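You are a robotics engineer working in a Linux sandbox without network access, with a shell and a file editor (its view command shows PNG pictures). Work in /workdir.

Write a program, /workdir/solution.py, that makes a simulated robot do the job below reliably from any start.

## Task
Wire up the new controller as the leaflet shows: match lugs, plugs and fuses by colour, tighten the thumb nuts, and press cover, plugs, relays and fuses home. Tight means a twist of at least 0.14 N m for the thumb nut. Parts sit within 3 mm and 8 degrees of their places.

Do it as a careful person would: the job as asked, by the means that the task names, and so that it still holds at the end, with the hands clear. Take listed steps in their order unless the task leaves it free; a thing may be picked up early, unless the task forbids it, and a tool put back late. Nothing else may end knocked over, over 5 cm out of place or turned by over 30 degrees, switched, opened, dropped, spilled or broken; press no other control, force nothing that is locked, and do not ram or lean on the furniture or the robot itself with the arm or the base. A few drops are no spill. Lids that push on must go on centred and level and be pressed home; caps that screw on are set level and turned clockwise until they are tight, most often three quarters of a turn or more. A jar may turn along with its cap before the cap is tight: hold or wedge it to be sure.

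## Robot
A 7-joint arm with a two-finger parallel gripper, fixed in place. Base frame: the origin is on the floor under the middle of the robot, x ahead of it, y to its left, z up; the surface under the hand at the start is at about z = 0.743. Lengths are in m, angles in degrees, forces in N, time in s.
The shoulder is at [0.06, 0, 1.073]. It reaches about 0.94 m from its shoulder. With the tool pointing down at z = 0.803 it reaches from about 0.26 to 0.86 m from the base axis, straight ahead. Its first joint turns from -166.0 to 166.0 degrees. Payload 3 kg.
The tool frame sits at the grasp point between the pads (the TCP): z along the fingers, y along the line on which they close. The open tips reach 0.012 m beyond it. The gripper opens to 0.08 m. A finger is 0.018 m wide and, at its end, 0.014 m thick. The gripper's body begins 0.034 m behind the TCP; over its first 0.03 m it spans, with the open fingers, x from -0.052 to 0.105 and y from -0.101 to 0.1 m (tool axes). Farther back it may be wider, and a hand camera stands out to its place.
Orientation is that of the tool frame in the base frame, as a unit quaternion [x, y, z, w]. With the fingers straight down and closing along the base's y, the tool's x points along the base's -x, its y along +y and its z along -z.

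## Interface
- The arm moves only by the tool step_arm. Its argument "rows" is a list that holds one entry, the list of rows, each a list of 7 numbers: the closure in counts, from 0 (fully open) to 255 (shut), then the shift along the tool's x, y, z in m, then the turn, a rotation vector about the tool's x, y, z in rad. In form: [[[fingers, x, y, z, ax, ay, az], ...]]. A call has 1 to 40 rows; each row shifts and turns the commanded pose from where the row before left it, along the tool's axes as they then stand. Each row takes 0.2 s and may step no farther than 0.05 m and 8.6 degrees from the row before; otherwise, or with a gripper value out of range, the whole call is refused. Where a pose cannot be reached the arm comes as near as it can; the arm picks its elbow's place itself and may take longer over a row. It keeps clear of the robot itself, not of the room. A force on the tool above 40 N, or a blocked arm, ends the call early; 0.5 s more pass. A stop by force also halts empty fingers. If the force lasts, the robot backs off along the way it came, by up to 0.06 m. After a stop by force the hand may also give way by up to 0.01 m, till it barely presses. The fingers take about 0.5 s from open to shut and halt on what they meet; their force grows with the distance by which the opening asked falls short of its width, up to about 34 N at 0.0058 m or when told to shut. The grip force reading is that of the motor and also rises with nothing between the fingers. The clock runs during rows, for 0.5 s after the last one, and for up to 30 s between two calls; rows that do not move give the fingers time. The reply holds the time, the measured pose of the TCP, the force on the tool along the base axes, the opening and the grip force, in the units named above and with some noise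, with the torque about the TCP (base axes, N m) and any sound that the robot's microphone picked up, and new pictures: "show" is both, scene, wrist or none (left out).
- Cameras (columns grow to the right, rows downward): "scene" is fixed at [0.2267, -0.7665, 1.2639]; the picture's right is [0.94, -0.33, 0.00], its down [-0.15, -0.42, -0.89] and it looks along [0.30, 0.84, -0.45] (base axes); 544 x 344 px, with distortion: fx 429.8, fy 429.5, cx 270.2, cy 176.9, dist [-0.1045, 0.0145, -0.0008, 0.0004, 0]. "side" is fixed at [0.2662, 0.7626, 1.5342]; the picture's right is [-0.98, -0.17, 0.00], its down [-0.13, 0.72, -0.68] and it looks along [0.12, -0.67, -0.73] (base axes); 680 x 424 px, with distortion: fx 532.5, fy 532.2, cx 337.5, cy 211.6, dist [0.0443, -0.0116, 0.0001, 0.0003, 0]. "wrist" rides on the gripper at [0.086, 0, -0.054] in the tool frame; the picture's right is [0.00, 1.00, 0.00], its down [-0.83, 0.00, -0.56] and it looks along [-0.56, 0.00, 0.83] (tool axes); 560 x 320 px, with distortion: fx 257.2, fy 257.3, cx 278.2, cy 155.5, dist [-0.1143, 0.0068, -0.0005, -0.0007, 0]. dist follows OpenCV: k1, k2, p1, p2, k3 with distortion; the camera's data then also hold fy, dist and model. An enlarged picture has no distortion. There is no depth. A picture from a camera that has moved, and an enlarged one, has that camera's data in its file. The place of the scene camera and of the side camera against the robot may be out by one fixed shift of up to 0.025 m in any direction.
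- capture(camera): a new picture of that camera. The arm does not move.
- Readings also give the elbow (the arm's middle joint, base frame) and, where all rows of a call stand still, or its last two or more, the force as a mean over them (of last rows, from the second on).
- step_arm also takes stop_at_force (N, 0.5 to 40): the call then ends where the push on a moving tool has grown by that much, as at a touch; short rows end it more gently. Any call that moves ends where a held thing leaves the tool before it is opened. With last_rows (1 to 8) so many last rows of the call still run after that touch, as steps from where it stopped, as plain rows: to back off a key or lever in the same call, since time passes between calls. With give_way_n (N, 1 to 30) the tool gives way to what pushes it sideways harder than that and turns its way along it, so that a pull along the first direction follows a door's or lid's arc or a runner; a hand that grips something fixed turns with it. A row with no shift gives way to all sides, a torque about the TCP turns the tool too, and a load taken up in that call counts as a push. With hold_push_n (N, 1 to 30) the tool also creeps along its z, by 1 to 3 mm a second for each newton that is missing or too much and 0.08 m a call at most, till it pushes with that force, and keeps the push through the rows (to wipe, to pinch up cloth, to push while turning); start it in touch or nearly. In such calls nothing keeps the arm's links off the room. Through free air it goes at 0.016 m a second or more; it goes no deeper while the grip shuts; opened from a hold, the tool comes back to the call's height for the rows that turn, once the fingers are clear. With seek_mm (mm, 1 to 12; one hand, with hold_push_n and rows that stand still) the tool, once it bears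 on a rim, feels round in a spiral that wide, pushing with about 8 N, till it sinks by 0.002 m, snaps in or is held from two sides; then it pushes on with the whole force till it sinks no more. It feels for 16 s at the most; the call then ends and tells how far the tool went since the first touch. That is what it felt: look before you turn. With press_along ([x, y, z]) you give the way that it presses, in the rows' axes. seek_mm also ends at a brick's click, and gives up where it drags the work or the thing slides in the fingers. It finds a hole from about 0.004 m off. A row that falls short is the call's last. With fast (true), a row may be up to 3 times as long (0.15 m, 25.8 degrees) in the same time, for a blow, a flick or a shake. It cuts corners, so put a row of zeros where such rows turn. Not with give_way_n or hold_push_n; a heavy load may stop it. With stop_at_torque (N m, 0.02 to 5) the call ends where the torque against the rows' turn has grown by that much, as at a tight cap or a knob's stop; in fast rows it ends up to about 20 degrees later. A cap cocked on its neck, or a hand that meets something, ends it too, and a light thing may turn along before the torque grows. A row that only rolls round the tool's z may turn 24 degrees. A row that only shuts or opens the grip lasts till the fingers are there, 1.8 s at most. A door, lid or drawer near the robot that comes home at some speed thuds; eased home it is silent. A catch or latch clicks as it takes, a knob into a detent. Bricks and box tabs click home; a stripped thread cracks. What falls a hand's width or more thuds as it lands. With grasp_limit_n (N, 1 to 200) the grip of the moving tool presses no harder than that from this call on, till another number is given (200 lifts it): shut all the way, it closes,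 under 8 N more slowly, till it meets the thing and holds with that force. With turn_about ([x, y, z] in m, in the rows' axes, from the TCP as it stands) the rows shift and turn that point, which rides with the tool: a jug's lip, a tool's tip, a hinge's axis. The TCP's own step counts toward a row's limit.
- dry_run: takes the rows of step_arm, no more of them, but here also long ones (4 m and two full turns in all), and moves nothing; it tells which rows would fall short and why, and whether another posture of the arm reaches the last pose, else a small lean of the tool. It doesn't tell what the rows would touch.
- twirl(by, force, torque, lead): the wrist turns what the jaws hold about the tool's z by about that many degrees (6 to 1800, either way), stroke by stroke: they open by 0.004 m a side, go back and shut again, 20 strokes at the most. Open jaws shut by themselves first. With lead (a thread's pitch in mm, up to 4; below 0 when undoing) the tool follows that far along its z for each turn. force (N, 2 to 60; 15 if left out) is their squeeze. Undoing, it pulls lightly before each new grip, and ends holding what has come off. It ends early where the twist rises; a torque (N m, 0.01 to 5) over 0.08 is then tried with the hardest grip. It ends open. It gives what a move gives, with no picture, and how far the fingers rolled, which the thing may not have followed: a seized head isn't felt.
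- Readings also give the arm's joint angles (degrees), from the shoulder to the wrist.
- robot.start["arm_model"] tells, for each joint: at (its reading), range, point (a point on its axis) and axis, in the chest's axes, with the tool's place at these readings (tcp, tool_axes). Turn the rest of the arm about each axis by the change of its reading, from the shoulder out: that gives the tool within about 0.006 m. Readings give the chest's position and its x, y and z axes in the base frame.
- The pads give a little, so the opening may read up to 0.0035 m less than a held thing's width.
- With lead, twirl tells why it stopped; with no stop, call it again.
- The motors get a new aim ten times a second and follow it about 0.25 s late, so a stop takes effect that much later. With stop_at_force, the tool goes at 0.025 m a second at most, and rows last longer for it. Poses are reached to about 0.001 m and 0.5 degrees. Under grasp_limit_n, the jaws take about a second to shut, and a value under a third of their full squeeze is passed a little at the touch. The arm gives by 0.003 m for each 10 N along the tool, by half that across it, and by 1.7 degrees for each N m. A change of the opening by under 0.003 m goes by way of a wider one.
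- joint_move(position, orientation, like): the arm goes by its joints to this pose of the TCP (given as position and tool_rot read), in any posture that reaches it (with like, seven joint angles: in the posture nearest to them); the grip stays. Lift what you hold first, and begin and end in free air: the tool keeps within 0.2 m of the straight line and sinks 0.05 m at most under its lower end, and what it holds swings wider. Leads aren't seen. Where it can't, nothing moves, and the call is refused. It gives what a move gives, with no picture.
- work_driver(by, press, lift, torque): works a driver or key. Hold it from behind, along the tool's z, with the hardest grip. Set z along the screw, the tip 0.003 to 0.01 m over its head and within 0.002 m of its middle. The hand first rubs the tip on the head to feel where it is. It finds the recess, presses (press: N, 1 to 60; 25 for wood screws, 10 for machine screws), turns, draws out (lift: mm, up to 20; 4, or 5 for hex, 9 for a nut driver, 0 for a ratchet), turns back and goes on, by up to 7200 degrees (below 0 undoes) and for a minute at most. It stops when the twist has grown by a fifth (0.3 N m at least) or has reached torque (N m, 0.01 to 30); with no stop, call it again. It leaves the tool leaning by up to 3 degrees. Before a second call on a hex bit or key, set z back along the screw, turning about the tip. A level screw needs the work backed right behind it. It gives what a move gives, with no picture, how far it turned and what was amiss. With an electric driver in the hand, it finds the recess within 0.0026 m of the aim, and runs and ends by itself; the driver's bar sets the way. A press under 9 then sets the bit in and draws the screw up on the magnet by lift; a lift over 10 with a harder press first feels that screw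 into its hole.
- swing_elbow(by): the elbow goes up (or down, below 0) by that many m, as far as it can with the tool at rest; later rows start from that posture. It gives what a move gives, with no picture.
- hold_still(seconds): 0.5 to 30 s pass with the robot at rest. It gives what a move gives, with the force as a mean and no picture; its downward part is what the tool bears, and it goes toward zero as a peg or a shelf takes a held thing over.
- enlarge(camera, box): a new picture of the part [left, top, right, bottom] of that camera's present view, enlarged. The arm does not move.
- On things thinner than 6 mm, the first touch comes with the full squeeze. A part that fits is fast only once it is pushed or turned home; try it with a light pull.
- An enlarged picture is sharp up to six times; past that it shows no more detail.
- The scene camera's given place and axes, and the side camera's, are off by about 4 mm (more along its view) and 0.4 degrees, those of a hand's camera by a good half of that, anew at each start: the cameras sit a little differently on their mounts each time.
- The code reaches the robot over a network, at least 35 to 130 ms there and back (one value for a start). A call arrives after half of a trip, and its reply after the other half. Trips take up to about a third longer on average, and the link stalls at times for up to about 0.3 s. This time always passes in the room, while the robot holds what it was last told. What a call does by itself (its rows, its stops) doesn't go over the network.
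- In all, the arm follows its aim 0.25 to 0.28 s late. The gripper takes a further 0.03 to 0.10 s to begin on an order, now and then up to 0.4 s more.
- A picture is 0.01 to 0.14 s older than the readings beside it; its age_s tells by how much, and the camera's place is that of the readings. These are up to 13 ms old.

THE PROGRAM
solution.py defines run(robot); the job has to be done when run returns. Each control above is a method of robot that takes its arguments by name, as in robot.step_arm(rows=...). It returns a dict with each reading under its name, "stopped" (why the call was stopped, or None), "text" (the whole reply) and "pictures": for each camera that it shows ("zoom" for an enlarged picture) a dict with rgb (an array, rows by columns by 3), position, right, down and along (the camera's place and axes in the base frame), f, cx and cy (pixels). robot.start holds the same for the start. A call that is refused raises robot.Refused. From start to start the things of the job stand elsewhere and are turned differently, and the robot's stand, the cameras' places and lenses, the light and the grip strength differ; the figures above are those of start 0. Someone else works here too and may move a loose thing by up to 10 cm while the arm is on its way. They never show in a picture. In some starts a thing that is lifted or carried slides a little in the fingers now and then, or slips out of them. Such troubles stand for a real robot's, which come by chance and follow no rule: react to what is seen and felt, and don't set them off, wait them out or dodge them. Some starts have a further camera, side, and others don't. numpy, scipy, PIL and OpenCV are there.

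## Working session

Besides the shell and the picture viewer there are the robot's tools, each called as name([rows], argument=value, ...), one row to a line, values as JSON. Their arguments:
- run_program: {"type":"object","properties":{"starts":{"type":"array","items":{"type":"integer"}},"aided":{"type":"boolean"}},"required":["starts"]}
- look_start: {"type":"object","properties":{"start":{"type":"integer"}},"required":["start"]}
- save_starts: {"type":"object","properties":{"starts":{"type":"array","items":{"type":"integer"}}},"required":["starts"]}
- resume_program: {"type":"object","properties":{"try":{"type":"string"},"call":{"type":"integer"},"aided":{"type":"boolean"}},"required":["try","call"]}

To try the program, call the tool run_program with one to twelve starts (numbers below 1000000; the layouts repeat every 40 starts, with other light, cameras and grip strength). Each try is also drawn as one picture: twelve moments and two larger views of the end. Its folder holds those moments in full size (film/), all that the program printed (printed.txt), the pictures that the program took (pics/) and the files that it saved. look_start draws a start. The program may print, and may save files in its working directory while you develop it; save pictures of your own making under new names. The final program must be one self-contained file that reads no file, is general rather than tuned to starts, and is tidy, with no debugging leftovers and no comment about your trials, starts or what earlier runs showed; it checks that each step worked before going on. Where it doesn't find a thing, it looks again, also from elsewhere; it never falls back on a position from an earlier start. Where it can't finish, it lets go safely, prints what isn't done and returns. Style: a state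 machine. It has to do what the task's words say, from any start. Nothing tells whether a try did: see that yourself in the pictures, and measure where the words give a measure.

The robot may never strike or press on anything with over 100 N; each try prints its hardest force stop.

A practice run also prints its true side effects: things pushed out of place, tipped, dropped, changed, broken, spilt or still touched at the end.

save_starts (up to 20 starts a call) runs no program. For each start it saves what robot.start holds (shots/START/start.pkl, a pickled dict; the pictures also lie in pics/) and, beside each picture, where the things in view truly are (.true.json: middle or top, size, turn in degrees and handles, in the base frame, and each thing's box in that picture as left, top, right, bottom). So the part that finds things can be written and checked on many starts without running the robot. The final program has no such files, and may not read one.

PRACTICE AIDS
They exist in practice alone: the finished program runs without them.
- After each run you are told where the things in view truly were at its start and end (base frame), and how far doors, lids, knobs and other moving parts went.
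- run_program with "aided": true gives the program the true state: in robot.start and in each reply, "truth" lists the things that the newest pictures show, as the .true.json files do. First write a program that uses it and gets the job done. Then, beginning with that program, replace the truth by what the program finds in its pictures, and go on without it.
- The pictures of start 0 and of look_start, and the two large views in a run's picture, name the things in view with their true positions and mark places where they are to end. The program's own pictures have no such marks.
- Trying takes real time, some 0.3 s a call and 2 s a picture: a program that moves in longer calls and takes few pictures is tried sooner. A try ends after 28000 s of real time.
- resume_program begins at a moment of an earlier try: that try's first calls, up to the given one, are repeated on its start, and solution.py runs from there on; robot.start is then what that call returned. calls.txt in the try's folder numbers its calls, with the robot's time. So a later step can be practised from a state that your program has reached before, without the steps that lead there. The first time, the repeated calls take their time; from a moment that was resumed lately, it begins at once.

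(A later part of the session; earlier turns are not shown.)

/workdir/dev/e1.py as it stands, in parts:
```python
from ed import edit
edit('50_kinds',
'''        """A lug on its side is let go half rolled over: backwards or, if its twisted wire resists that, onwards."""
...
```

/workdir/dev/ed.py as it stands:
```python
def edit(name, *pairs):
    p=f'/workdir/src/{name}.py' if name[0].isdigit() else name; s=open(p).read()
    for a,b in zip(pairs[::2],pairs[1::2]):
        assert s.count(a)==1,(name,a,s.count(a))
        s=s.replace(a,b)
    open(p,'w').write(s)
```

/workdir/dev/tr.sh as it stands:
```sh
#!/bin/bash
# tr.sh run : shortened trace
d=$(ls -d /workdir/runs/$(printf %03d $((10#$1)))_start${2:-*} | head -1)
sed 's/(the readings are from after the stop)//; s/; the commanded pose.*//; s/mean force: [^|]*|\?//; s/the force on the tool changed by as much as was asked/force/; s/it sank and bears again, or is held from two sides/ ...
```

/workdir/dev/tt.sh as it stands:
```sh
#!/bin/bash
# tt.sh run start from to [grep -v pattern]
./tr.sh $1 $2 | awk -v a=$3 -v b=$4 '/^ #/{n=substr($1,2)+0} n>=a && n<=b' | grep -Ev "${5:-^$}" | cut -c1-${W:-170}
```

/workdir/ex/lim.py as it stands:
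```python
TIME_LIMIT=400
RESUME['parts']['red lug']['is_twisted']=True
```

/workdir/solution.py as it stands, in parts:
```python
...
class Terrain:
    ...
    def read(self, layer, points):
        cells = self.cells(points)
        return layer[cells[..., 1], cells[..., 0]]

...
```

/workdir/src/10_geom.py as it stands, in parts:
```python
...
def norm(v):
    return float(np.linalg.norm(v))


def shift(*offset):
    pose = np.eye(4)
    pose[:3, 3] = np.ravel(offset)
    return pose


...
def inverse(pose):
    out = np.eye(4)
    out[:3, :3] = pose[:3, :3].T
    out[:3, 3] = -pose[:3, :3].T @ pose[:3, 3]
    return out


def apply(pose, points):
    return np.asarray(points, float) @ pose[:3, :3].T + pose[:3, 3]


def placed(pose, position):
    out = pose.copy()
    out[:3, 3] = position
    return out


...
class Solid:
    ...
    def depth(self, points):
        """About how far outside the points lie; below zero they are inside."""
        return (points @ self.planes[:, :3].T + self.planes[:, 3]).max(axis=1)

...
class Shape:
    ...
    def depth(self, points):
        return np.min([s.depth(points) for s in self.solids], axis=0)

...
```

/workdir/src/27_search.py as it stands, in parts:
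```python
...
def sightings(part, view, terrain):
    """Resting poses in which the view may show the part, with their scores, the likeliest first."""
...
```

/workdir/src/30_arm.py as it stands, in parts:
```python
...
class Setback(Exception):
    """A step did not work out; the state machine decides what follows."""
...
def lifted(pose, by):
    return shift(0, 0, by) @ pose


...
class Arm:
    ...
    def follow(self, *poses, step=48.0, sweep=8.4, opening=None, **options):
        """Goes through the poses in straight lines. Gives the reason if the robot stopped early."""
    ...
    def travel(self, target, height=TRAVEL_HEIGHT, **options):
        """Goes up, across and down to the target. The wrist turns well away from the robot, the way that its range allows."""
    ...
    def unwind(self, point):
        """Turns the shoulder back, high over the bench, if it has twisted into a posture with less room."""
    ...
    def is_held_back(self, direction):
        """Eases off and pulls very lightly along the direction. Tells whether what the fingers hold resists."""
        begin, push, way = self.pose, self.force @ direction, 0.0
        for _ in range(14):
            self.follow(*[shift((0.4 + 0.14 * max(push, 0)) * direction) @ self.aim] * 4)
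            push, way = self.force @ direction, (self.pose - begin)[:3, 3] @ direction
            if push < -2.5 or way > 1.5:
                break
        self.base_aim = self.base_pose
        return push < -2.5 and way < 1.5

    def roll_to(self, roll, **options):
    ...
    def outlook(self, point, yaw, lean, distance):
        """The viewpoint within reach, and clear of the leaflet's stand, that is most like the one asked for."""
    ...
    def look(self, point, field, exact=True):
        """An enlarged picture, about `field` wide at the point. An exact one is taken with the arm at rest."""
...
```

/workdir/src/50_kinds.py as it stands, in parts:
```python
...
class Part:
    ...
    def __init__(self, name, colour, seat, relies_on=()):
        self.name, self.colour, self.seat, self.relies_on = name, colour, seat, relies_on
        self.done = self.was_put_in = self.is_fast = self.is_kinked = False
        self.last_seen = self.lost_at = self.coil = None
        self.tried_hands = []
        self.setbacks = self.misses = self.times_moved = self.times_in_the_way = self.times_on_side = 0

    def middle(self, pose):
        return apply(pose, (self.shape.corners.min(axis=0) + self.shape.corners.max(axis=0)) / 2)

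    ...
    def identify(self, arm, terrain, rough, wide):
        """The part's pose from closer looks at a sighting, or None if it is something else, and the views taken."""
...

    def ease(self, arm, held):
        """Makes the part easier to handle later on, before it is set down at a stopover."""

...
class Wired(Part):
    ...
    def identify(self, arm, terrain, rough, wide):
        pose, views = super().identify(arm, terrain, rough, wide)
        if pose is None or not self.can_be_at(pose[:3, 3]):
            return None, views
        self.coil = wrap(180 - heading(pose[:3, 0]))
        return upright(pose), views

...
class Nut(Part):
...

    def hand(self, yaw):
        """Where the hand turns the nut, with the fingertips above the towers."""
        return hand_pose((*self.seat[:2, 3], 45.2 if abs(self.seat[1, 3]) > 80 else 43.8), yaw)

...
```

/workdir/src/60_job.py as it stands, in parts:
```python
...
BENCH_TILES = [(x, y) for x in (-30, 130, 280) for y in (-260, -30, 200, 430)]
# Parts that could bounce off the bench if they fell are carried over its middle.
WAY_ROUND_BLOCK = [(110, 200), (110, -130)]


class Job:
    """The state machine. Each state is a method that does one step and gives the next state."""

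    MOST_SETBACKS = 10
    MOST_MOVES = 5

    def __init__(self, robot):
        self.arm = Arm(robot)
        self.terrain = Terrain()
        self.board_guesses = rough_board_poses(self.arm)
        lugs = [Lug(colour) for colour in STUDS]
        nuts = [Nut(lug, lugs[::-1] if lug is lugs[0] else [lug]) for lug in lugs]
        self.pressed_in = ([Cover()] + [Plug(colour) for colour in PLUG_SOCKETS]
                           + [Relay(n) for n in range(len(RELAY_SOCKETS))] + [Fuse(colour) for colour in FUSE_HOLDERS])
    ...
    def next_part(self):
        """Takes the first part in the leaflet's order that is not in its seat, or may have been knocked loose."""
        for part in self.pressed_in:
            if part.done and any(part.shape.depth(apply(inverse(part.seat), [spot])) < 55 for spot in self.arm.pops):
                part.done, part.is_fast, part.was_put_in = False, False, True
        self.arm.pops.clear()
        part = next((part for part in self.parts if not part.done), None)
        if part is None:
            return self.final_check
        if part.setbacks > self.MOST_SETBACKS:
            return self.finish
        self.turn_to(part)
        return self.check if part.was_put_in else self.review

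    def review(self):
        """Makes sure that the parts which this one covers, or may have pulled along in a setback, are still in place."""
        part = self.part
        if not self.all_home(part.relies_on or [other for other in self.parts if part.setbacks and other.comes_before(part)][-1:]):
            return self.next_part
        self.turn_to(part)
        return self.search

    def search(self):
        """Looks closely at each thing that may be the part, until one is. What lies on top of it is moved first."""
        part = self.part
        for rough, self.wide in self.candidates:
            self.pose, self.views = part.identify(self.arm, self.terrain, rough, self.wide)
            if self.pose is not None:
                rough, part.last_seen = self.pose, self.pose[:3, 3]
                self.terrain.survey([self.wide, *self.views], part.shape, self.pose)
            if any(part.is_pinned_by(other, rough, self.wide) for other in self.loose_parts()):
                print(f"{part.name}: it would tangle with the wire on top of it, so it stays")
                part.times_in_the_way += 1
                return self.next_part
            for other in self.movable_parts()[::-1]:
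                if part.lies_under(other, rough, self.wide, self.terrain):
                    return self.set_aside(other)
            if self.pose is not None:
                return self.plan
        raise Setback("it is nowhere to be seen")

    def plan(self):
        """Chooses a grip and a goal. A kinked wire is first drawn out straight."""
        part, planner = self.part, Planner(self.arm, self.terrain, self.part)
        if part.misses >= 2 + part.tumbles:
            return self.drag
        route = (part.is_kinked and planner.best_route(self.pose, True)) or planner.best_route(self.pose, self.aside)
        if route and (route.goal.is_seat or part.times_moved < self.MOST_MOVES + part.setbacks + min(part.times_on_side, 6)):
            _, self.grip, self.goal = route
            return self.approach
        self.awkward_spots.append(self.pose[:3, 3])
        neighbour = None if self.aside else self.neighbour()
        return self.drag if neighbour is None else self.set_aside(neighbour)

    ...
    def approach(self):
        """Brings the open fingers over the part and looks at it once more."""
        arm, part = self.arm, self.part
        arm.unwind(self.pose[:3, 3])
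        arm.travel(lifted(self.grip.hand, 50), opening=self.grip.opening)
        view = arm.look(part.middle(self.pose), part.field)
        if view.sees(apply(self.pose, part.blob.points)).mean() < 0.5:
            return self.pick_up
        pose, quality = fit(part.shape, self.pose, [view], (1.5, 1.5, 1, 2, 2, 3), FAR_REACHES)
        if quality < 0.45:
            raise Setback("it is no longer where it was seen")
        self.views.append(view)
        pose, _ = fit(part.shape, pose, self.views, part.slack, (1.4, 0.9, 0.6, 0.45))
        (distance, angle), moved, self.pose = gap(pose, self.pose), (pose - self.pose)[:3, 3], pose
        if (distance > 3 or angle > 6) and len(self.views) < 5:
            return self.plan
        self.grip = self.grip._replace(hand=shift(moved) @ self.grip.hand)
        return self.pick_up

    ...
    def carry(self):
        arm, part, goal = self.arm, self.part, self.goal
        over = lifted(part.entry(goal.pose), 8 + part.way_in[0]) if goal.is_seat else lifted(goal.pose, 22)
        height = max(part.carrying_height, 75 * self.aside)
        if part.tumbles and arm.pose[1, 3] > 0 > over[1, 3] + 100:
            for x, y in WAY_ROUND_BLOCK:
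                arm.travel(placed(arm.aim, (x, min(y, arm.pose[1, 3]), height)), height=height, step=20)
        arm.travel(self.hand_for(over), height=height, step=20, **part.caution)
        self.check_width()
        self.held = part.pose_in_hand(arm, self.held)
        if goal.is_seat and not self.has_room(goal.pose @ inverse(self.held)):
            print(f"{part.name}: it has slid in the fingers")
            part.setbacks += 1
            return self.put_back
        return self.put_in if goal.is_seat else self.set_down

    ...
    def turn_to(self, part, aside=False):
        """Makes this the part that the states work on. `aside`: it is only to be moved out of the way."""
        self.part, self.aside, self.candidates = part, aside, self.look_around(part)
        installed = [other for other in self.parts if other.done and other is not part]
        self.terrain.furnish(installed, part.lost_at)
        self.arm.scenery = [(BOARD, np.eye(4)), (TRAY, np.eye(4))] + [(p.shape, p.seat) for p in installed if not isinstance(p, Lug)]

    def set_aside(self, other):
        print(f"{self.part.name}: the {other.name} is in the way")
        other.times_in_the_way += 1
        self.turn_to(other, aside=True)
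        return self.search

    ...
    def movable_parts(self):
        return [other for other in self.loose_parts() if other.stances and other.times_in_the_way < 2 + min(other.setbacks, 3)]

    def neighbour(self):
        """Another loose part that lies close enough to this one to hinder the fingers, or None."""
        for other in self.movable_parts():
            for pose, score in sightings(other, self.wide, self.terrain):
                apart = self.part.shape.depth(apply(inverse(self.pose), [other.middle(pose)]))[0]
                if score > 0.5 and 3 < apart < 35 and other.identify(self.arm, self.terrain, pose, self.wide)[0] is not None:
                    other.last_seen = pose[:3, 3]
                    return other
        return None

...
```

```bash
cd /workdir/dev; cat ed.py; cat ex/lim.py; python - <<'E'
from ed import edit
edit('60_job',
'''# Parts that could bounce off the bench if they fell are carried over its middle.
WAY_ROUND_BLOCK = [(110, 200), (110, -130)]
''','',
'''    MOST_SETBACKS = 10
    MOST_MOVES = 5
''','''    MOST_SETBACKS = 18
    MOST_SEARCHES = 3
    MOST_MOVES = 5
''',
'''        if part.setbacks > self.MOST_SETBACKS:
            return self.finish
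''','''        if part.setbacks > self.MOST_SETBACKS or part.times_unseen >= self.MOST_SEARCHES:
            return self.finish
''',
'''        self.turn_to(part)
        return self.search

    def search(self):''','''        self.turn_to(part)
        return self.clear_seat if self.tries_in_hand > 1 else self.search

    def clear_seat(self):
        """After the part would not go in: looks from two sides whether a loose one stands in its way."""
        seat, self.tries_in_hand = self.part.seat, 0
        for yaw in (0, 70):
            self.arm.travel(self.arm.outlook(seat[:3, 3], yaw, -10, 280))
            neighbour = self.neighbour(seat, self.arm.look(seat[:3, 3], 560), -20, 20)
            if neighbour:
                return self.set_aside(neighbour)
        return self.search

    def search(self):''',
'''        raise Setback("it is nowhere to be seen")
''','''        part.times_unseen += not self.aside
        raise Setback("it is nowhere to be seen")
''',
'''                rough, part.last_seen = self.pose, self.pose[:3, 3]
''','''                rough, part.last_seen, part.times_unseen = self.pose, self.pose[:3, 3], 0
''',
'''neighbour = None if self.aside else self.neighbour()''','''neighbour = None if self.aside else self.neighbour(self.pose, self.wide, 3, 35)''',
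'''        arm.unwind(self.pose[:3, 3])
        arm.travel(lifted(self.grip.hand, 50), opening=self.grip.opening)
''','''        arm.unwind(self.pose[:3, 3])
        try:
            arm.travel(lifted(self.grip.hand, 50), opening=self.grip.opening)
        except Setback:
            part.tried_hands.append(self.grip.hand)
            raise
''',
'''        if part.tumbles and arm.pose[1, 3] > 0 > over[1, 3] + 100:
            for x, y in WAY_ROUND_BLOCK:
                arm.travel(placed(arm.aim, (x, min(y, arm.pose[1, 3]), height)), height=height, step=20)
''','''        for spot in part.waypoints(arm.pose[:3, 3]) if goal.is_seat else []:
            arm.travel(placed(arm.aim, (*spot, height)), height=height, step=20)
''',
'''    def neighbour(self):
        """Another loose part that lies close enough to this one to hinder the fingers, or None."""
        for other in self.movable_parts():
            for pose, score in sightings(other, self.wide, self.terrain):
                apart = self.part.shape.depth(apply(inverse(self.pose), [other.middle(pose)]))[0]
                if score > 0.5 and 3 < apart < 35 and other.identify(self.arm, self.terrain, pose, self.wide)[0] is not None:
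                    other.last_seen = pose[:3, 3]
''','''    def neighbour(self, pose, view, nearest, farthest):
        """Another loose part that the view shows at such a distance from this one at that pose, or None."""
        for other in self.movable_parts():
            for rough, score in sightings(other, view, self.terrain):
                is_near = nearest < self.part.shape.depth(apply(inverse(pose), [other.middle(rough)]))[0] < farthest
                if score > 0.5 and is_near and other.identify(self.arm, self.terrain, rough, view)[0] is not None:
                    other.last_seen = rough[:3, 3]
''')
edit('50_kinds',
'''        self.setbacks = self.misses = self.times_moved = self.times_in_the_way = self.times_on_side = 0
''','''        self.setbacks = self.misses = 0
        self.times_unseen = self.times_moved = self.times_in_the_way = self.times_on_side = 0
''',
'''    def ease(self, arm, held):
        """Makes the part easier''','''    def waypoints(self, begin):
        """A part that could bounce off the bench if it fell is carried to its seat by way of the bench's middle."""
        return [(110, min(y, begin[1])) for y in (200, -130) if self.tumbles and begin[1] > 0]

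    def ease(self, arm, held):
        """Makes the part easier''',
'''    def hand(self, yaw):
        """Where the hand turns''','''    def waypoints(self, begin):
        return [(90, 180)] if begin[0] < 0 and begin[1] > 130 else []

    def hand(self, yaw):
        """Where the hand turns''')
edit('30_arm',
'''Tells whether what the fingers hold resists."""
        begin, push, way = self.pose, self.force @ direction, 0.0
        for _ in range(14):
            self.follow(*[shift((0.4 + 0.14 * max(push, 0)) * direction) @ self.aim] * 4)
            push, way = self.force @ direction, (self.pose - begin)[:3, 3] @ direction
            if push < -2.5 or way > 1.5:
                break
        self.base_aim = self.base_pose
        return push < -2.5 and way < 1.5
''','''Tells whether more than friction holds the thing back."""
        begin = self.pose
        for _ in range(14):
            self.follow(*[shift((0.4 + 0.14 * max(self.force @ direction, 0)) * direction) @ self.aim] * 4)
            resists = -self.force @ direction > max(2.5, 0.7 * norm(np.cross(self.force, direction)))
            follows = (self.pose - begin)[:3, 3] @ direction > 1.5
            if resists or follows:
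                break
        self.base_aim = self.base_pose
        return resists and not follows
''')
E
W=260 ./tt.sh 052 280 228 252 'view|fit' | head -30; sed -n 290,306p ../runs/052_start280/trace.txt | cut -c1-420
```

```text
def edit(name, *pairs):
    p=f'/workdir/src/{name}.py' if name[0].isdigit() else name; s=open(p).read()
    for a,b in zip(pairs[::2],pairs[1::2]):
        assert s.count(a)==1,(name,a,s.count(a))
        s=s.replace(a,b)
    open(p,'w').write(s)
== search thumb nut on the blue stud (after call 228, cpu 34)
 #229 t440 travel<look_around p[-34.5 42.1 231.4] y0 l27 d[-0.1 -0.6 -6.4] F[1.5 0.6 -0.3] w59.8/0 
 #230 t442 travel<look_around p[-34.3 43.4 238. ] y0 l27 d[0.1 0.7 0.2] F[-0.1 0.6 -0.1] w59.8/0 
== plan thumb nut on the blue stud (after call 236, cpu 37)
 route cost 3.3 w21/30 y183 l-3 m16 -> seat y0 l0 m25 coil None
== approach thumb nut on the blue stud (after call 236, cpu 37)
 #237 t460 travel<approach p[-83.3 45.7 96.2] y183 l3 d[0. 0. 0.] F[-0.5 1.1 0.3] w30.0/0 SHORT row 20: joint 4, 7 at its end; short by 0.009 m and 0.0 degrees)
 #238 t461 travel<approach p[-86.2 45.7 88.2] y183 l4 d[0. 0. 0.] F[0.2 -1. -0.1] w30.0/0 SHORT row 1: joint 4, 7 at its end; short by 0.018 m and 0.0 degrees)
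thumb nut on the blue stud: the arm fell short of its goal
== recover thumb nut on the blue stud (after call 238, cpu 38)
 #239 t462 let_go<let_go_safely p[-86.1 45.6 88.3] y183 l4 d[0.1 -0.1 0.1] F[0. -0.2 -0.1] w30.0/0 
 #240 t463 let_go<let_go_safely p[-86.1 46.2 95.5] y183 l4 d[0. 0. 0.] F[-0.1 -0.5 0.6] w30.0/0 SHORT row 2: the arm would meet the robot's body; short by 0.009 m and 0.0 degrees)
 #241 t464 let_go_safely<recover p[-86. 46.2 95.5] y183 l4 d[0.1 0. 0. ] F[-0. 0.1 0.4] w30.0/0 
 #242 t465 let_go_safely<recover p[-86. 46.2 95.5] y183 l4 d[0.1 0. 0. ] F[-0.1 0.1 -0.3] w59.9/0 
 #243 t471 travel<unwind p[161.5 105.9 194.1] y18 l0 d[1.7 -2.1 -1.6] F[0.4 0.2 -0.2] w59.9/0 
 #244 t474 unwind<recover p[160.2 108.3 225.8] y18 l0 d[0. 0. 0.] F[0. -0.4 0.1] w59.9/0 
== search thumb nut on the blue stud (after call 246, cpu 38)
 #247 t479 travel<look_around p[-34.9 41.5 242. ] y0 l27 d[0.7 -0.2 4.2] F[-0.3 -0. -0.6] w59.9/0 
  #212 view 43 look_at_seat<looks_home at [  0. -84.  29.]
   fit look_at_seat q0.90 at[ -0.1 -84.   19.7] moved[-0.1 -0.   0.1 -0.1  0.2  0.2]
  #213 t411 travel<view_of_stud p[ 53.9 -40.8 105.4] y0 l12 d[-0.6  1.2 -1.5] F[-0.1  0.6  0. ] w27.7/0 
  #214 view 44 view_of_stud<look_at_seat at [ 20. -42.  22.]
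   fit pose_near_stud q0.86 at[ 26.7 -34.6  19.6] x[-0.96 -0.27  0.02] z[-0.06  0.28  0.96]
== search thumb nut on the blue stud (after call 214, cpu 31)
  #215 t414 travel<look_around p[-96.1 200.3 235.7] y0 l3 d[-0.7  0.3 -0.4] F[-0.4  0.2  0.2] w27.7/0 
  #216 view 45 look_around<search at [-30. 200.   5.]
  #217 view 46 identify<search at [-94.  44.  -3.]
   fit lying_pose q0.82 at[-93.3  42.7  -3.4] x[0.91 0.41 0.  ] z[-0.  0.  1.]
== plan thumb nut on the blue stud (after call 217, cpu 33)
   route cost 3.2 w21/30 y174 l0 m15 -> seat y-0 l-0 m25 coil None
== approach thumb nut on the blue stud (after call 217, cpu 33)
  #218 t422 travel<approach p[-54.2  55.6  93.6] y174 l0 d[0. 0. 0.] F[-0.   0.3 -0.4] w29.0/0 out of reach, approached as far as the arm can: row 27 (row 27: the arm would meet the robot's body; short by 0.004 m and 0.0 degrees)
  #219 t423 travel<approach p[-55.8  55.4  92.7] y174 l0 d[0. 0. 0.] F[-0.2 -0.4  1.1] w29.0/0 out of reach, approached as far as the arm can: row 1 (row 1: the arm would meet the robot's body; short by 0.046 m and 0.0 degrees)
thumb nut on the blue stud: the arm fell short of its goal
== recover thumb nut on the blue stud (after call 219, cpu 33)cat: ex/lim.py: No such file or directory
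```

```bash
cd /workdir/dev; python - <<'E'
from ed import edit
edit('60_job',
'''        try:
            arm.travel(lifted(self.grip.hand, 50), opening=self.grip.opening)
        except Setback:
            part.tried_hands.append(self.grip.hand)
            raise
''','''        arm.travel(lifted(self.grip.hand, 50), opening=self.grip.opening)
''',
'''            return self.next_part
        if self.held is not None:
''','''            return self.next_part
        if self.failed_state == self.approach:
            part.tried_hands.append(self.grip.hand)
        if self.held is not None:
''')
E
cat resume.py build.py; ls ../ex; cat ../ex/lim.py
```

```text
"""resume.py rundir call|'part name' : writes ex/_resume.py for that moment; prints the call"""
from lib import *
import base64
d=sys.argv[1]; d=rundir(d) if d.isdigit() else '/workdir/runs/'+d
L=readlog(d)
if sys.argv[2].isdigit():
    n=int(sys.argv[2]); st=dict([e for e in L if e['kind']=='state' and e['n']<=n][-1],n=n); k=len([e for e in L if e['n']<=n]); L.insert(k,st)
else: k=[i for i,e in enumerate(L) if e['kind']=='state' and e['state']=='search' and sys.argv[2] in e['part']][0]
mv=[e for e in L[:k] if e['kind']=='move'][-1]; mo=[e for e in L if 'mount' in e][-1]['mount']
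R=dict(L[k],start=L[0]['start'],shape=L[0]['shape'],mount=mo,opening=mv['opening'],aim=mo['to_work']@inverse(mv['mount']['to_work'])@mv['aim'])
if len(sys.argv)>3: R['state']=sys.argv[3]
open('/workdir/ex/_resume.py','w').write(f"import base64\nRESUME=pickle.loads(base64.b64decode({base64.b64encode(pickle.dumps(R))!r}))\n")
print('call',L[k]['n'],R['state'],R['part'])
"""build.py [extra ...]: solution.py = src/* (+ dev/trace.py and extras when given)"""
import glob,sys
parts=[open(f).read().strip('\n') for f in sorted(glob.glob('/workdir/src/*.py'))]
if len(sys.argv)>1:
    parts+=[open('/workdir/dev/tracer.py').read()]+[open(f).read() for f in sys.argv[1:] if f!='trace']
open('/workdir/solution.py','w').write('\n\n\n'.join(parts)+'\n')
_resume.py
all1.py
collect.py
cov.py
cover.py
fine.py
lean.py
lim.py
lugs.py
nut.py
only.py
ring.py
rock.py
short.py
survey.py
t_close.py
t_slide.py
t_unw.py
tq.py
twist.py
TIME_LIMIT=400
RESUME['parts']['red lug']['is_twisted']=True
```

```bash
cd /workdir/dev; python resume.py 052_start280 698 next_part; cd ..; cat > ex/lim.py <<'E'
TIME_LIMIT=1500
_j1=Job.__init__
def _j(self,robot):
    _j1(self,robot); self.tries_in_hand=2
Job.__init__=_j
_ck=Job.check
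def check(self):
    r=_ck(self)
    return self.finish if self.part.done else r
Job.check=check
E
python dev/build.py ex/_resume.py ex/lim.py
```

```text
call 698 next_part cover
```

resume_program(try="runs/052_start280", call=698)

```text
start 280: the program ran to its end; ended at 1410 s after 67 calls; force stops 2, the hardest at 40 N; side effects: none; picture: runs/053_start280/film.png
truly, at the start (base frame, m): red power lug middle [0.617, 0.283, 0.749], turned -115.0 degrees; yellow power lug middle [0.568, 0.274, 0.748], turned -90.0 degrees; green power lug middle [0.51, 0.258, 0.748], turned -90.0 degrees; blue power lug middle [0.471, 0.248, 0.748], turned -87.0 degrees; black power lug middle [0.441, 0.16, 0.748], turned -89.0 degrees; thumb nut middle [0.281, 0.378, 0.75], turned -94.0 degrees; thumb nut middle [0.308, 0.342, 0.75], turned -90.0 degrees; thumb nut middle [0.285, 0.272, 0.75], turned -87.0 degrees; thumb nut middle [0.29, 0.228, 0.75], turned -19.0 degrees; thumb nut middle [0.282, 0.092, 0.75], turned 155.0 degrees; terminal cover middle [0.577, 0.38, 0.752], turned -1.0 degrees; white throttle plug middle [0.485, -0.187, 0.749], turned -2.0 degrees; orange hall plug middle [0.55, -0.175, 0.749], turned 5.0 degrees; purple brake plug middle [0.606, -0.207, 0.749], turned 0.0 degrees; power relay middle [0.37, 0.37, 0.765], turned -90.0 degrees; power relay middle [0.373, 0.304, 0.765], turned 178.0 degrees
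truly, at the end (base frame, m): red power lug middle [0.395, 0.134, 0.761], turned 1.0 degrees; yellow power lug middle [0.393, 0.092, 0.761], turned 0.0 degrees; green power lug middle [0.393, 0.05, 0.761], turned 2.0 degrees; blue power lug middle [0.394, 0.008, 0.761], turned 1.0 degrees; black power lug middle [0.393, -0.035, 0.761], turned -4.0 degrees; thumb nut middle [0.375, 0.134, 0.772], turned -108.0 degrees; thumb nut middle [0.375, 0.092, 0.772], turned -12.0 degrees; thumb nut middle [0.375, 0.05, 0.772], turned 173.0 degrees; thumb nut middle [0.375, -0.034, 0.772], turned -39.0 degrees; thumb nut middle [0.375, 0.008, 0.772], turned 81.0 degrees; terminal cover middle [0.375, 0.05, 0.777], turned 90.0 degrees; white throttle plug middle [0.487, -0.197, 0.749], turned -16.0 degrees; orange hall plug middle [0.554, -0.182, 0.749], turned -9.0 degrees; purple brake plug middle [0.606, -0.207, 0.749], turned 0.0 degrees; power relay middle [0.37, 0.37, 0.765], turned -90.0 degrees; power relay middle [0.373, 0.304, 0.765], turned 178.0 degrees
```

```bash
cd /workdir/dev; grep -v -E 'settle|grasp' ../runs/053_start280/trace.txt | sed -e 's/ d\[[^]]*\]//' -e 's/mean force: \[[^]]*\]//' -e 's/  */ /g' | cut -c1-175 | head -100
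```

```text
 #699 t1297 travel<clear_seat p[-18.8 -1.1 246.4] y0 l5 F[ 0.5 -0.7 -0.8] w51.8/0 
 #700 view 0 clear_seat at [ 0. 0. 46.]
 #701 t1301 travel<views_from_around p[-10.6 117.5 110.6] y-34 l5 F[ 0.2 0.3 -0.5] w51.8/0 
 #702 view 1 views_from_around<identify at [-22. 126. 24.]
 #703 t1305 travel<views_from_around p[-19.6 134.8 111.6] y76 l5 F[-0.5 -0.2 0. ] w51.8/0 
 #704 view 2 views_from_around<identify at [-22. 126. 24.]
 fit any_pose_in q0.87 at[-21.9 123.4 23. ] x[0.78 0.63 0. ] z[ 0.03 -0.04 1. ]
 fit any_pose_in q0.87 at[-21.9 123.4 23. ] x[0.78 0.63 0. ] z[ 0.03 -0.04 1. ]
cover: the green fuse is in the way
== search green fuse (after call 704, cpu 4)
 #705 t1310 travel<look_around p[-25.3 124.5 245.3] y0 l12 F[-0.6 -0.7 1.3] w51.8/0 
 #706 view 3 look_around<search at [-22. 126. 5.]
 #707 t1312 travel<views_from_around p[-12.8 115.2 113.8] y-34 l5 F[-0. 0.4 0.7] w51.8/0 
 #708 view 4 views_from_around<identify at [-22. 124. 27.]
 #709 t1317 travel<views_from_around p[-19. 133.5 113.9] y76 l5 F[-0.1 -0.2 0.8] w51.8/0 
 #710 view 5 views_from_around<identify at [-22. 124. 27.]
 fit any_pose_in q0.88 at[-21.9 123.4 23.2] x[ 0.78 0.63 -0. ] z[ 0.03 -0.04 1. ]
 fit any_pose_in q0.88 at[-21.9 123.4 23.2] x[ 0.78 0.63 -0. ] z[ 0.03 -0.04 1. ]
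== plan green fuse (after call 710, cpu 8)
 route cost 19.1 w8/36 y175 l-40 m36 -> [ 76. 133. 15.] y60 l50 m58 coil None
== approach green fuse (after call 710, cpu 11)
 #711 t1327 travel<approach p[-20. 121.5 90.3] y175 l40 F[-0.3 -0.3 -0.1] w35.7/0 
 #713 t1328 look<approach p[-19.9 121.5 90.4] y175 l40 F[-0.5 0.2 0.1] w35.7/0 
 #714 view 6 approach at [-22. 124. 17.]
 fit approach q0.68 at[-21.1 123.3 23.9] moved[ 0.8 -0.1 0.8 -0. -1.5 -1.1]
 fit approach q0.81 at[-21.9 123.4 23.2] moved[-0.8 0.1 -0.8 0.2 1.4 1. ]
== pick_up green fuse (after call 714, cpu 11)
 #717 t1332 touch<reach_down p[-20.5 122.9 38.9] y175 l40 F[ 0.9 -0.1 1.7] w35.6/0 
 #721 t1338 pick_up p[-20.2 122.8 69.2] y175 l40 F[ 0.6 -0.8 0.5] w8.6/21 
 #722 t1343 travel<carry p[ 85.2 145.3 37.5] y61 l50 F[-0.3 0.4 0.2] w8.6/20 
 #723 view 7 pose_in_hand<carry at [ 74. 126. 36.]
 fit pose_in_hand q0.51 at[ 80. 134.8 40.2] x[-0.33 -0.71 -0.62] z[ 0.3 0.54 -0.78]
== set_down green fuse (after call 723, cpu 12)
 #727 t1348 touch<set_down p[ 84.8 149. 18. ] y57 l51 F[-0.1 0.4 1. ] w8.6/21 stopped in row 7: the force on the tool changed by as much as was asked; the commanded pose now l
 #728 t1350 let_go<set_down p[ 84.8 149. 18. ] y57 l51 F[ 0.1 -0.3 0.1] w16.6/0 
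 #729 t1351 let_go<set_down p[ 84.1 147.3 49.2] y57 l51 F[-1. -0.4 0.3] w16.6/0 
== search cover (after call 729, cpu 12)
 #730 t1354 travel<look_around p[137.3 329. 233.6] y-0 l3 F[-0.2 0.3 -0.1] w16.6/0 
 #731 view 8 look_around<search at [202. 330. 5.]
 fit lying_pose q1.00 at[201.5 327.9 20.9] x[ 1. -0.03 0.01] z[-0.01 -0. 1. ]
 #732 t1358 travel<identify p[203.7 319.2 193.2] y88 l5 F[-0. 0.6 1.1] w16.6/0 
 #733 view 9 identify<search at [202. 328. 21.]
 fit identify q1.00 at[203. 328. 20.3] moved[ 0.2 1.2 0. -1.3 0.4 0. ]
 fit identify q1.00 at[203.1 327.9 20.3] x[ 1. -0.02 -0. ] z[0. 0.03 1. ]
 #734 t1360 travel<identify p[205.8 384.4 183.6] y88 l27 F[-0.7 -0.5 0. ] w16.6/0 
 #735 view 10 identify<search at [203. 328. 20.]
 fit identify q1.00 at[203. 327.8 20.3] moved[-0.1 1.1 0.1 0.4 -0.2 -0.1]
 fit identify q1.00 at[203. 327.8 20.5] x[ 1. -0.03 -0. ] z[0. 0.03 1. ]
== plan cover (after call 735, cpu 15)
 route cost 2.4 w44/53 y-1 l0 m56 -> seat y90 l0 m25 coil None
== approach cover (after call 735, cpu 15)
 #736 t1366 travel<approach p[204.2 325. 70.6] y-2 l1 F[-0.1 0.3 -0.2] w53.6/0 
 #737 view 11 approach at [203. 328. 8.]
 fit approach q1.00 at[202.6 327.4 20.3] moved[-0.4 -0.4 -0.2 0.8 -0.1 -0. ]
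 fit approach q1.00 at[203.1 327.7 20.6] moved[ 0.5 0.3 0.4 -1. 0.2 0. ]
== pick_up cover (after call 737, cpu 15)
 #740 t1370 touch<reach_down p[204.4 328.1 20.9] y-1 l0 F[0.9 1.1 1.4] w53.6/0 
 #744 t1376 pick_up p[203.2 328.4 51.5] y-1 l0 F[ 0.5 0.9 -0.7] w43.3/31 
 #745 t1382 travel<carry p[ 1.5 2. 64.8] y90 l0 F[-1. 0.2 -0.6] w43.3/31 
 #746 view 12 pose_in_hand<carry at [ 2. 1. 52.]
 fit pose_in_hand q1.00 at[ 1.6 0.7 63.9] x[ 0. 1. -0.] z[-0. 0. 1.]
== put_in cover (after call 746, cpu 16)
 #750 t1388 press<seek p[ 0. 1.4 46.2] y90 l0 F[-1. -0.3 9.1] w43.3/31 | the tool went since the first touch: [0.0001, -0.0002, -0.0008] | stopped in row 8: it sank and bears 
 #751 t1390 is_held_back<install p[ 0. 1.4 47.7] y90 l0 F[-0.1 -0.3 -0.3] w43.3/32 
 #752 t1391 is_held_back<install p[-0.1 1.5 48.9] y90 l0 F[-0.1 -0.3 -0.5] w43.3/31 
 #753 t1393 press<install p[-0.1 1.5 46.1] y90 l0 F[-5.4 -1.1 24.4] w43.3/31 | heard: snap
 #754 t1395 is_held_back<install p[ 0.1 1.6 45.8] y90 l0 F[-3. -0.5 12.5] w43.3/31 
 #755 t1396 is_held_back<install p[-0.1 1.5 46. ] y90 l0 F[-2.4 -1. 5.6] w43.3/31 
 #756 t1398 is_held_back<install p[-0.1 1.5 46. ] y90 l0 F[ 1.7 -3.9 -3.4] w43.3/31 
 #757 t1399 let_go<install p[-0.1 1.5 45.9] y90 l0 F[-0.1 -0.5 0. ] w49.6/0 
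 #758 t1400 let_go<install p[-0.2 1.1 77.5] y90 l0 F[ 0.2 -0.1 -0.5] w49.6/0 
== check cover (after call 758, cpu 16)
 #759 t1404 travel<look_at_seat p[ 29.1 0.2 112.9] y-0 l5 F[-0.1 1.3 -0.2] w49.6/0 
 #760 view 13 look_at_seat<looks_home at [ 0. 0. 34.]
 fit look_at_seat q1.00 at[ 0.2 -0.8 45.6] moved[ 0.2 0.2 -0. 0.4 0.7 0.1]
== finish cover (after call 760, cpu 16)
 #761 t1405 let_go<let_go_safely p[ 28.7 0.5 112.8] y-0 l5 F[-0.1 -0. -0.3] w49.6/0 
 #762 t1406 let_go<let_go_safely p[ 28.6 -1.7 141.7] y-0 l5 F[-0.7 -0.8 0.5] w49.6/0 
 #763 t1407 let_go_safely<finish p[ 28.8 -1.6 141.7] y-0 l5 F[-0. -0. 0.1] w49.6/0 
 #764 t1408 let_go_safely<finish p[ 28.7 -1.6 141.7] y-0 l5 F[0.1 0.1 0.1] w59.5/0 
 #765 t1410 travel<finish p[ 83.2 1.7 223. ] y-0 l0 F[-0.1 -0.6 1.1] w59.5/0 
Not done: white plug, orange plug, purple plug, relay 1, relay 2, green fuse, orange fuse.
```

```bash
cd /workdir; python dev/build.py; python - <<'E'
import re,ast,collections
s=open('solution.py').read(); t=ast.parse(s)
names=collections.Counter(re.findall(r'[A-Za-z_]\w*',re.sub(r'"""[\s\S]*?"""|#.*','',s)))
defs=set()
for n in ast.walk(t):
    if isinstance(n,(ast.FunctionDef,ast.ClassDef)): defs.add(n.name)
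    if isinstance(n,ast.Name) and isinstance(n.ctx,ast.Store): defs.add(n.id)
    if isinstance(n,ast.Attribute) and isinstance(n.ctx,ast.Store): defs.add(n.attr)
    if isinstance(n,ast.arg): defs.add(n.arg)
    if isinstance(n,ast.alias): defs.add(n.asname or n.name)
print('unused',[d for d in defs if names[d]<2])
loads={n.attr for n in ast.walk(t) if isinstance(n,ast.Attribute) and isinstance(n.ctx,ast.Load)}
print('attrs never read',{n.attr for n in ast.walk(t) if isinstance(n,ast.Attribute) and isinstance(n.ctx,ast.Store)}-loads)
for f in ast.walk(t):
    if isinstance(f,ast.FunctionDef):
        st={n.id for n in ast.walk(f) if isinstance(n,ast.Name) and isinstance(n.ctx,ast.Store)}; ld={n.id for n in ast.walk(f) if isinstance(n,ast.Name) and isinstance(n.ctx,ast.Load)}
        if st-ld-{'_'}: print(f.name,'locals',st-ld-{'_'})
L=s.split('\n'); print(len(L),[sum(len(l)>k for l in L) for k in (100,120,125,130,135,140)])
E
cat src/00_head.py src/40_site.py; grep -n '#' solution.py | grep -v -- '----' | cut -c1-200
```

```text
unused ['run']
attrs never read {'owner'}
2497 [302, 61, 33, 11, 0, 0]
"""Wires up the controller: lugs, thumb nuts, cover, plugs, relays and fuses.

Lengths are in millimetres and angles in degrees; metres appear only where the
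robot is called. Poses are 4 x 4 matrices. The board frame has its origin on the
board under the middle stud, x towards the controller and y towards the red stud.
"""
import collections
import contextlib
import itertools
import re

import cv2
import numpy as np
from scipy.ndimage import percentile_filter
from scipy.spatial import ConvexHull
from scipy.spatial.transform import Rotation
# --------------------------------------------------------------------------- finding the board

def spot_board(view, middle, reach):
    """The board's rough pose in the base frame, and the share of its landmarks that agree."""
    plan = Plan((middle[0], middle[1], SURFACE_HEIGHT + 16), reach, 4.0)
    pose, share = plan.match(view, LANDMARKS, np.arange(0, 360, 2.5))[0]
    return lifted(pose, -16), share


def rough_board_poses(arm):
    """Guesses at the board's pose: from the fixed cameras, then from the hand looking around."""
    for name, picture in arm.robot.start["pictures"].items():
        if name != "wrist":
            view = View(picture, Mount())
            view.mount.cast = grey_balance(view.rgb)
            yield spot_board(view, (0, 0), 1000)
    for bearing in (0, 45, 90, 0, -45, -90):
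        arm.mount.to_work = shift(0, 0, -SURFACE_HEIGHT)
        spot = apply(turn(Z, bearing), (450, 0, 0))
        arm.travel(arm.viewpoint(spot, bearing, 25, 460), height=300)
        view = arm.look(spot, 1100, exact=False)
        arm.mount.to_work = np.eye(4)
        arm.mount.cast = grey_balance(view.rgb)
        yield spot_board(view, spot, 600)


def register_board(matches, mount, spread):
    """Fits the board's pose and the camera's mount to the board's edges as matched in several views."""
    to_work, error, scale = mount.to_work, untwist(mount.error), mount.scale

    def errors(change):
        mount.to_work = twist([*change[:3], 0, 0, change[3]]) @ to_work
        mount.error, mount.scale = twist(error + change[4:10]), scale + change[10] / 100
        return np.concatenate([m.errors(np.eye(4)) for m in matches])

    def prior(change):
        return np.r_[(error + change[4:10]) / (1.0, 1.0, 1.5, 0.1, 0.1, 0.1), (100 * (scale - 1) + change[10]) / 0.1]

    errors(robust_step(errors, 11, np.concatenate([m.weight for m in matches]), spread, prior))


def match_board(view):
    """The board's edges in one view, found without trusting the camera's place to better than a few millimetres."""
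    pose = likeliest(BOARD, slides(view, 7), view)
    pose, _ = fit(BOARD, pose, [view], (4, 4, 4, 0.3, 0.3, 1), (3.0, 2.0, 1.4, 1.0, 0.7))
    match = EdgeMatch(view, BOARD, pose, 2.5)
    match.weight *= np.abs(match.errors(pose)) < 1.2
    return match


def locate_board(arm, rough):
    """Looks at the board from several sides and sets the board frame. Tells whether the views agree."""
    mount = arm.mount
    mount.to_work, mount.error, mount.scale = inverse(rough), np.eye(4), 1.0
    middle = np.array([0.0, -80.0, 15.0])
    outlook = arm.viewpoint(middle, 0, 30, 340)
    arm.travel(outlook, height=max(outlook[2, 3], arm.pose[2, 3]))
    wide = arm.look(middle, 520)
    mount.cast, mount.to_work = grey_balance(wide.rgb), np.eye(4)
    better, share = spot_board(wide, rough[:2, 3], 400)
    mount.to_work = inverse(better if share > 0.65 else rough)
    if share <= 0.65:
        return False
    matches = [match_board(wide)]
    for point, yaw, lean, distance, field in (((10, 0, 15), 0, 45, 220, 260), ((12, 95, 20), -75, 0, 160, 140),
                                              ((5, -190, 20), 0, -8, 180, 190), ((5, -200, 20), 90, 0, 160, 160),
                                              ((12, 95, 20), 105, 30, 170, 140)):
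        register_board(matches, mount, 5.0)
        pose = arm.viewpoint(np.array(point, float), yaw, lean, distance)
        if arm.margin(pose) > 3:
            arm.travel(pose, height=80)
            matches.append(match_board(arm.look(point, field)))
    register_board(matches, mount, 5.0)
    for reach in (3, 2, 2):
        matches = [EdgeMatch(m.view, BOARD, np.eye(4), reach) for m in matches]
        register_board(matches, mount, 0.5)
    agreed = sum(agreement([m], np.eye(4), 0.3) > 0.4 for m in matches)
    return agreed >= max(4, len(matches) - 1)
258:# Coloured spots by which the board is first made out: colour, x, y, weight.
290:# Points on the underside of the hand, and for each the finger (-1, 1) or the body (0) that it belongs to.
308:# Lug: origin in the middle of the sleeve, x towards the ring.
315:# Plug: origin in the middle of the body, x towards the nose.
318:# Thumb nut: origin in the middle of its foot.
322:# Cover: origin in the middle of its top, x along it.
327:# Relay: origin in the middle of the case, pins down, x towards the pin that stands crosswise.
335:# Fuse: origin in the middle of the body, blades down, x along its width.
522:# Middle of the hue, half its range, the least saturation, and how far the hue drifts when overexposed.
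811:        self.limits[3, 1] += 20  # Close to its base, the arm swings its elbow out instead of folding further.
1294:# hand: the hand's pose; held: where the part will sit in the hand; doubt: by how much more its width may be off.
1296:# turned: by how much the hand should turn on the way so that a wire uncoils, or None.
1774:            # A wire that lies across the sleeve would wind round the fingers if its loop were undone.
1781:            if self.is_twisted:  # The wire takes another set when it is coiled once round and then drawn out.
```

```bash
cd /workdir; awk 'length>120{print FILENAME":"FNR":"$0}' src/*.py | sed 's/^src\///; s/\.py//' 
```

```text
10_geom:196:        self.white = sum((share * ((v > low) & (v < high) & (np.abs(u) < half)) for low, high, half, share in lines), 0 * u)
15_model:36:PLATE = Shape([box((-80, 355), (-300, 135), (TABLE, 0), traced=False), box((40, 355), (135, 250), (TABLE, 0), traced=False)])
16_parts:30:RELAY_FACES = [Face(14.6 * Z, X, (28, 28), [(7.5, 12.2, 10, 0.5), (1.2, 5, 10, 0.25), (-5.3, -1.2, 9, 0.2), (-12.4, -6.9, 7, 0.55)]),
27_search:25:        view.maps["edges", blur] = cv2.GaussianBlur(doubled.astype(np.float32), (0, 0), blur) * np.float32(np.hypot(1, blur / 2.5))
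27_search:33:    small = cv2.resize(body_map(view, part.colour, bool(part.faces)), None, fx=shrink, fy=shrink, interpolation=cv2.INTER_AREA)
27_search:34:    strength = cv2.GaussianBlur(small, (0, 0), sigma * shrink) - 0.7 * cv2.GaussianBlur(small, (0, 0), 3 * sigma * shrink)
27_search:51:        core, inner, outer = np.split(view.sample(view.project(probes), body_map(view, part.colour, bool(part.faces))), 3, axis=1)
27_search:74:        edges = edge_map(view, 2 ** int(np.log2(max(1.0, 0.7 * band * view.pixels_per_mm(poses[0, :3, 3])))))[row, column]
27_search:143:    """Points along the wire that leaves a lug, and the turn of the lug that would uncoil the wire and point it at the studs."""
27_search:154:        scores = (scores[:, None] - (bends / 50) ** 2).ravel() + fresh * view.sample(view.project([tips]), image)[0] - 0.35
27_search:156:        _, first = np.unique(np.rint(np.column_stack([tips[order, :2] / 2, turns[order] / 15])), axis=0, return_index=True)
30_arm:58:                return float(min(*room, joints[3] - 24, 80 - abs(joints[4]), 60 - abs(joints[2]), 5 - trespass(pose) / 2))
30_arm:163:            if not self.take_reply(self.robot.step_arm(rows=[part], **options), None if drifts else path[first + len(part)]):
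30_arm:185:        """Opens the fingers and lifts them. Where they have no room to open, they shut lightly and slide along the way out."""
30_arm:196:        """Goes up, across and down to the target. The wrist turns well away from the robot, the way that its range allows."""
30_arm:247:        """Eases off and pulls very lightly along the direction. Tells whether more than friction holds the thing back."""
42_terrain:79:            for image, width, where in ((black, black_width, bench & (~seam | (tall > 20))), (coloured, coloured_width, True)):
42_terrain:113:        usable = (cv2.dilate(self.ground, brush) == cv2.erode(self.ground, brush)) & (cv2.erode(self.seen.astype(np.uint8), brush) > 0)
45_plan:15:    """The grips on one portion of a part that close along one axis: at some angles about it, with the pads at some points.
45_plan:70:        return self.route([grip for grip in grips if grip.final], [Goal(0.0, self.part.seat, turned, True)], self.part.most_lean)
45_plan:81:        """All ways to take the part at this pose. A slant is the closing line's slope (None: about level) and its skew."""
45_plan:97:            local = (np.vstack([body[::4], apply(pose, self.part.shape.points[::3])]) - hands[:, None, :3, 3]) @ hands[:, :3, :3]
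45_plan:106:        area = hold.area * (ramp(np.abs(local[..., 0]), 10.3, 7.3) * ramp(np.abs(local[..., 2] - 3), 10.2, 8.2)).mean(axis=1)
45_plan:107:        cost = hold.cost + 250 / (area + 1) + 0.3 * crowding + 0.15 * abs(askew) + 0.1 * abs(skew) + 0.03 * lean_of(hands)
45_plan:122:            index = index[self.terrain.intrusion(self.terrain.fixed, hands[index], openings[index]) < (-0.5 if goal.is_seat else 2.5)]
45_plan:126:                    cost += 14 * (abs(self.arm.attitude(hands[i])[1] - self.arm.attitude(grips[i].hand)[1] - goal.turned) > 150)
45_plan:149:        """The hand's first and last pose for pushing the part about that way with an edge of the shut fingertips, or None."""
45_plan:157:            blocked = max(*self.terrain.intrusion(self.near, stroke[:1], 1), *self.terrain.intrusion(self.terrain.fixed, stroke, 1))
45_plan:163:        """The hand's pose with the shut fingertips on top of the part, from which they can draw it that way, or None."""
50_kinds:85:        pose, quality = best_fit(fit(self.shape, rough @ twin, [view], self.slack, FAR_REACHES) for twin in self.lookalikes)
50_kinds:98:        poses = np.vstack([scattered([rough @ centre], 2500, spread) for spread in ((4, 4, 6, 120, 120, 120), (6, 6, 5, 10, 10, 60))])
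50_kinds:111:        closer, _ = climb(self, views, scattered([best[0]], 6, (1, 1, 1, 2, 2, 2)), (1, 1, 1, 3, 3, 3), 1.2, 6, by_edges=True)[0]
50_kinds:113:        return pose, 0.0 if self.is_sunk(pose) else min(quality, 0.25 + silhouette_scores(self, views, pose[None], 1.5)[0])
50_kinds:140:        return sum((np.abs(hands - tried)[..., :3, :] * (3, 3, 3, 0.15) < 1).all(axis=(-1, -2)) for tried in self.tried_hands)
50_kinds:152:                cost = planner.DETOUR + (0.4 * onward[0].cost if onward else 15 - 8 * stance[2, 2]) + CHANCE.uniform(0, 0.5)
50_kinds:187:        other, other_quality = best_fit(fitted(fitted(slid(apply(turn(Y, angle), across)))[0]) for angle in (0, 36, 72, 108, 144))
50_kinds:259:        near = OUTLET + apply(turn(Z, self.fan_angle), self.reach * X) if aside else here + unit(onward) * min(norm(onward), 70)
50_kinds:262:        goals = [Goal(planner.DETOUR + 0.03 * norm(spot - near) + np.interp(abs(wanted - turned), (0, 120, 420), (0, 2.4, 24)),
50_kinds:264:                 for spot, stance, turned in itertools.product(planner.terrain.free_spots(near, 6, 26, 6), self.stances, turns)]
50_kinds:323:        return found if found[1] > self.SURE_QUALITY else best_fit([found, self.pose_by_ring([view], rough, [5.5], [0])])
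50_kinds:336:        rings = [ring @ turn(Z, yaw) for ring in places[scores.argmax(axis=0)[peaks], peaks] for yaw in range(0, 360, 4)]
50_kinds:338:                 if colour_share(self, views[0], ring @ shift(-RING)) > 0.4 for pitch, roll in itertools.product(tilts, tilts)]
50_kinds:339:        guesses = climb(self, views, np.array([rough, *poses]), (1, 1, 0.3 * len(tilts), 7, 7, 3), 1.5, 16, by_edges=True)
50_kinds:341:        return best_fit((pose, quality * (quality > 0.55 and colour_share(self, views[0], pose) > 0.5 and self.can_be_at(pose[:3, 3])))
50_kinds:373:        for sleeve, score in (found for other in filter(self.comes_before, others) for found in sightings(other, wide, terrain)[:1]):
50_kinds:381:        return np.max(ramp(local[..., 0], 14, 11) * np.interp(local[..., 1], (10, 15, 22, 26), (12, 4, 4, 0)), axis=1, initial=0)
50_kinds:385:        in_lane = [Goal(planner.DETOUR - 4, shift(12, 0, 1) @ self.seat, None, False)] * bool(gap(pose, self.seat)[0] < 20)
50_kinds:444:            pose, quality = fit(SHANK, guess, [view], (0.7, 0.7, 0.3, 1, 1, 2), (1.4, 1.0, 0.7, 0.5, 0.45), self.stud, screens)
50_kinds:529:            return [self.seat @ turn(Z, angle) @ inverse(self.seat) @ hand for angle in np.linspace(0, by, 2 + int(abs(by) / 8))[1:]]
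50_kinds:597:        yaw = min(heading(pose[:3, 1]), heading(-pose[:3, 1]), key=lambda yaw: abs(wrap(yaw - arm.bearing(pose[:3, 3]))))
50_kinds:631:    rests = [shift(0, 0, 27), shift(0, 0, 4.5) @ turn(X, 90), shift(0, 0, 14) @ turn(X, 45), shift(0, 0, 14) @ turn(Y, 90)]
60_job:50:        """Makes sure that the parts which this one covers, or may have pulled along in a setback, are still in place."""
60_job:52:        if not self.all_home(part.relies_on or [other for other in self.parts if part.setbacks and other.comes_before(part)][-1:]):
60_job:93:        if route and (route.goal.is_seat or part.times_moved < self.MOST_MOVES + part.setbacks + min(part.times_on_side, 6)):
60_job:101:        """Where no grip has room: rakes the part towards open ground, or presses the fingertips on it and draws it there."""
60_job:149:            self.held = min((self.held @ twin for twin in part.symmetries), key=lambda held: gap(arm.pose @ held, part.seat)[1])
60_job:258:        self.arm.scenery = [(BOARD, np.eye(4)), (TRAY, np.eye(4))] + [(p.shape, p.seat) for p in installed if not isinstance(p, Lug)]
60_job:270:        return [other for other in self.loose_parts() if other.stances and other.times_in_the_way < 2 + min(other.setbacks, 3)]
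60_job:283:        """Rough poses of things that may be the part, each with its view: first where it is likeliest, then everywhere."""
60_job:356:        return self.terrain.intrusion(self.terrain.fixed, hand[None], self.arm.width + 2)[0] < 3 and self.arm.margin(hand) > 0
60_job:359:        """The hand's pose that brings the held part to this pose or, if there is no room for that, at least to its place."""
```

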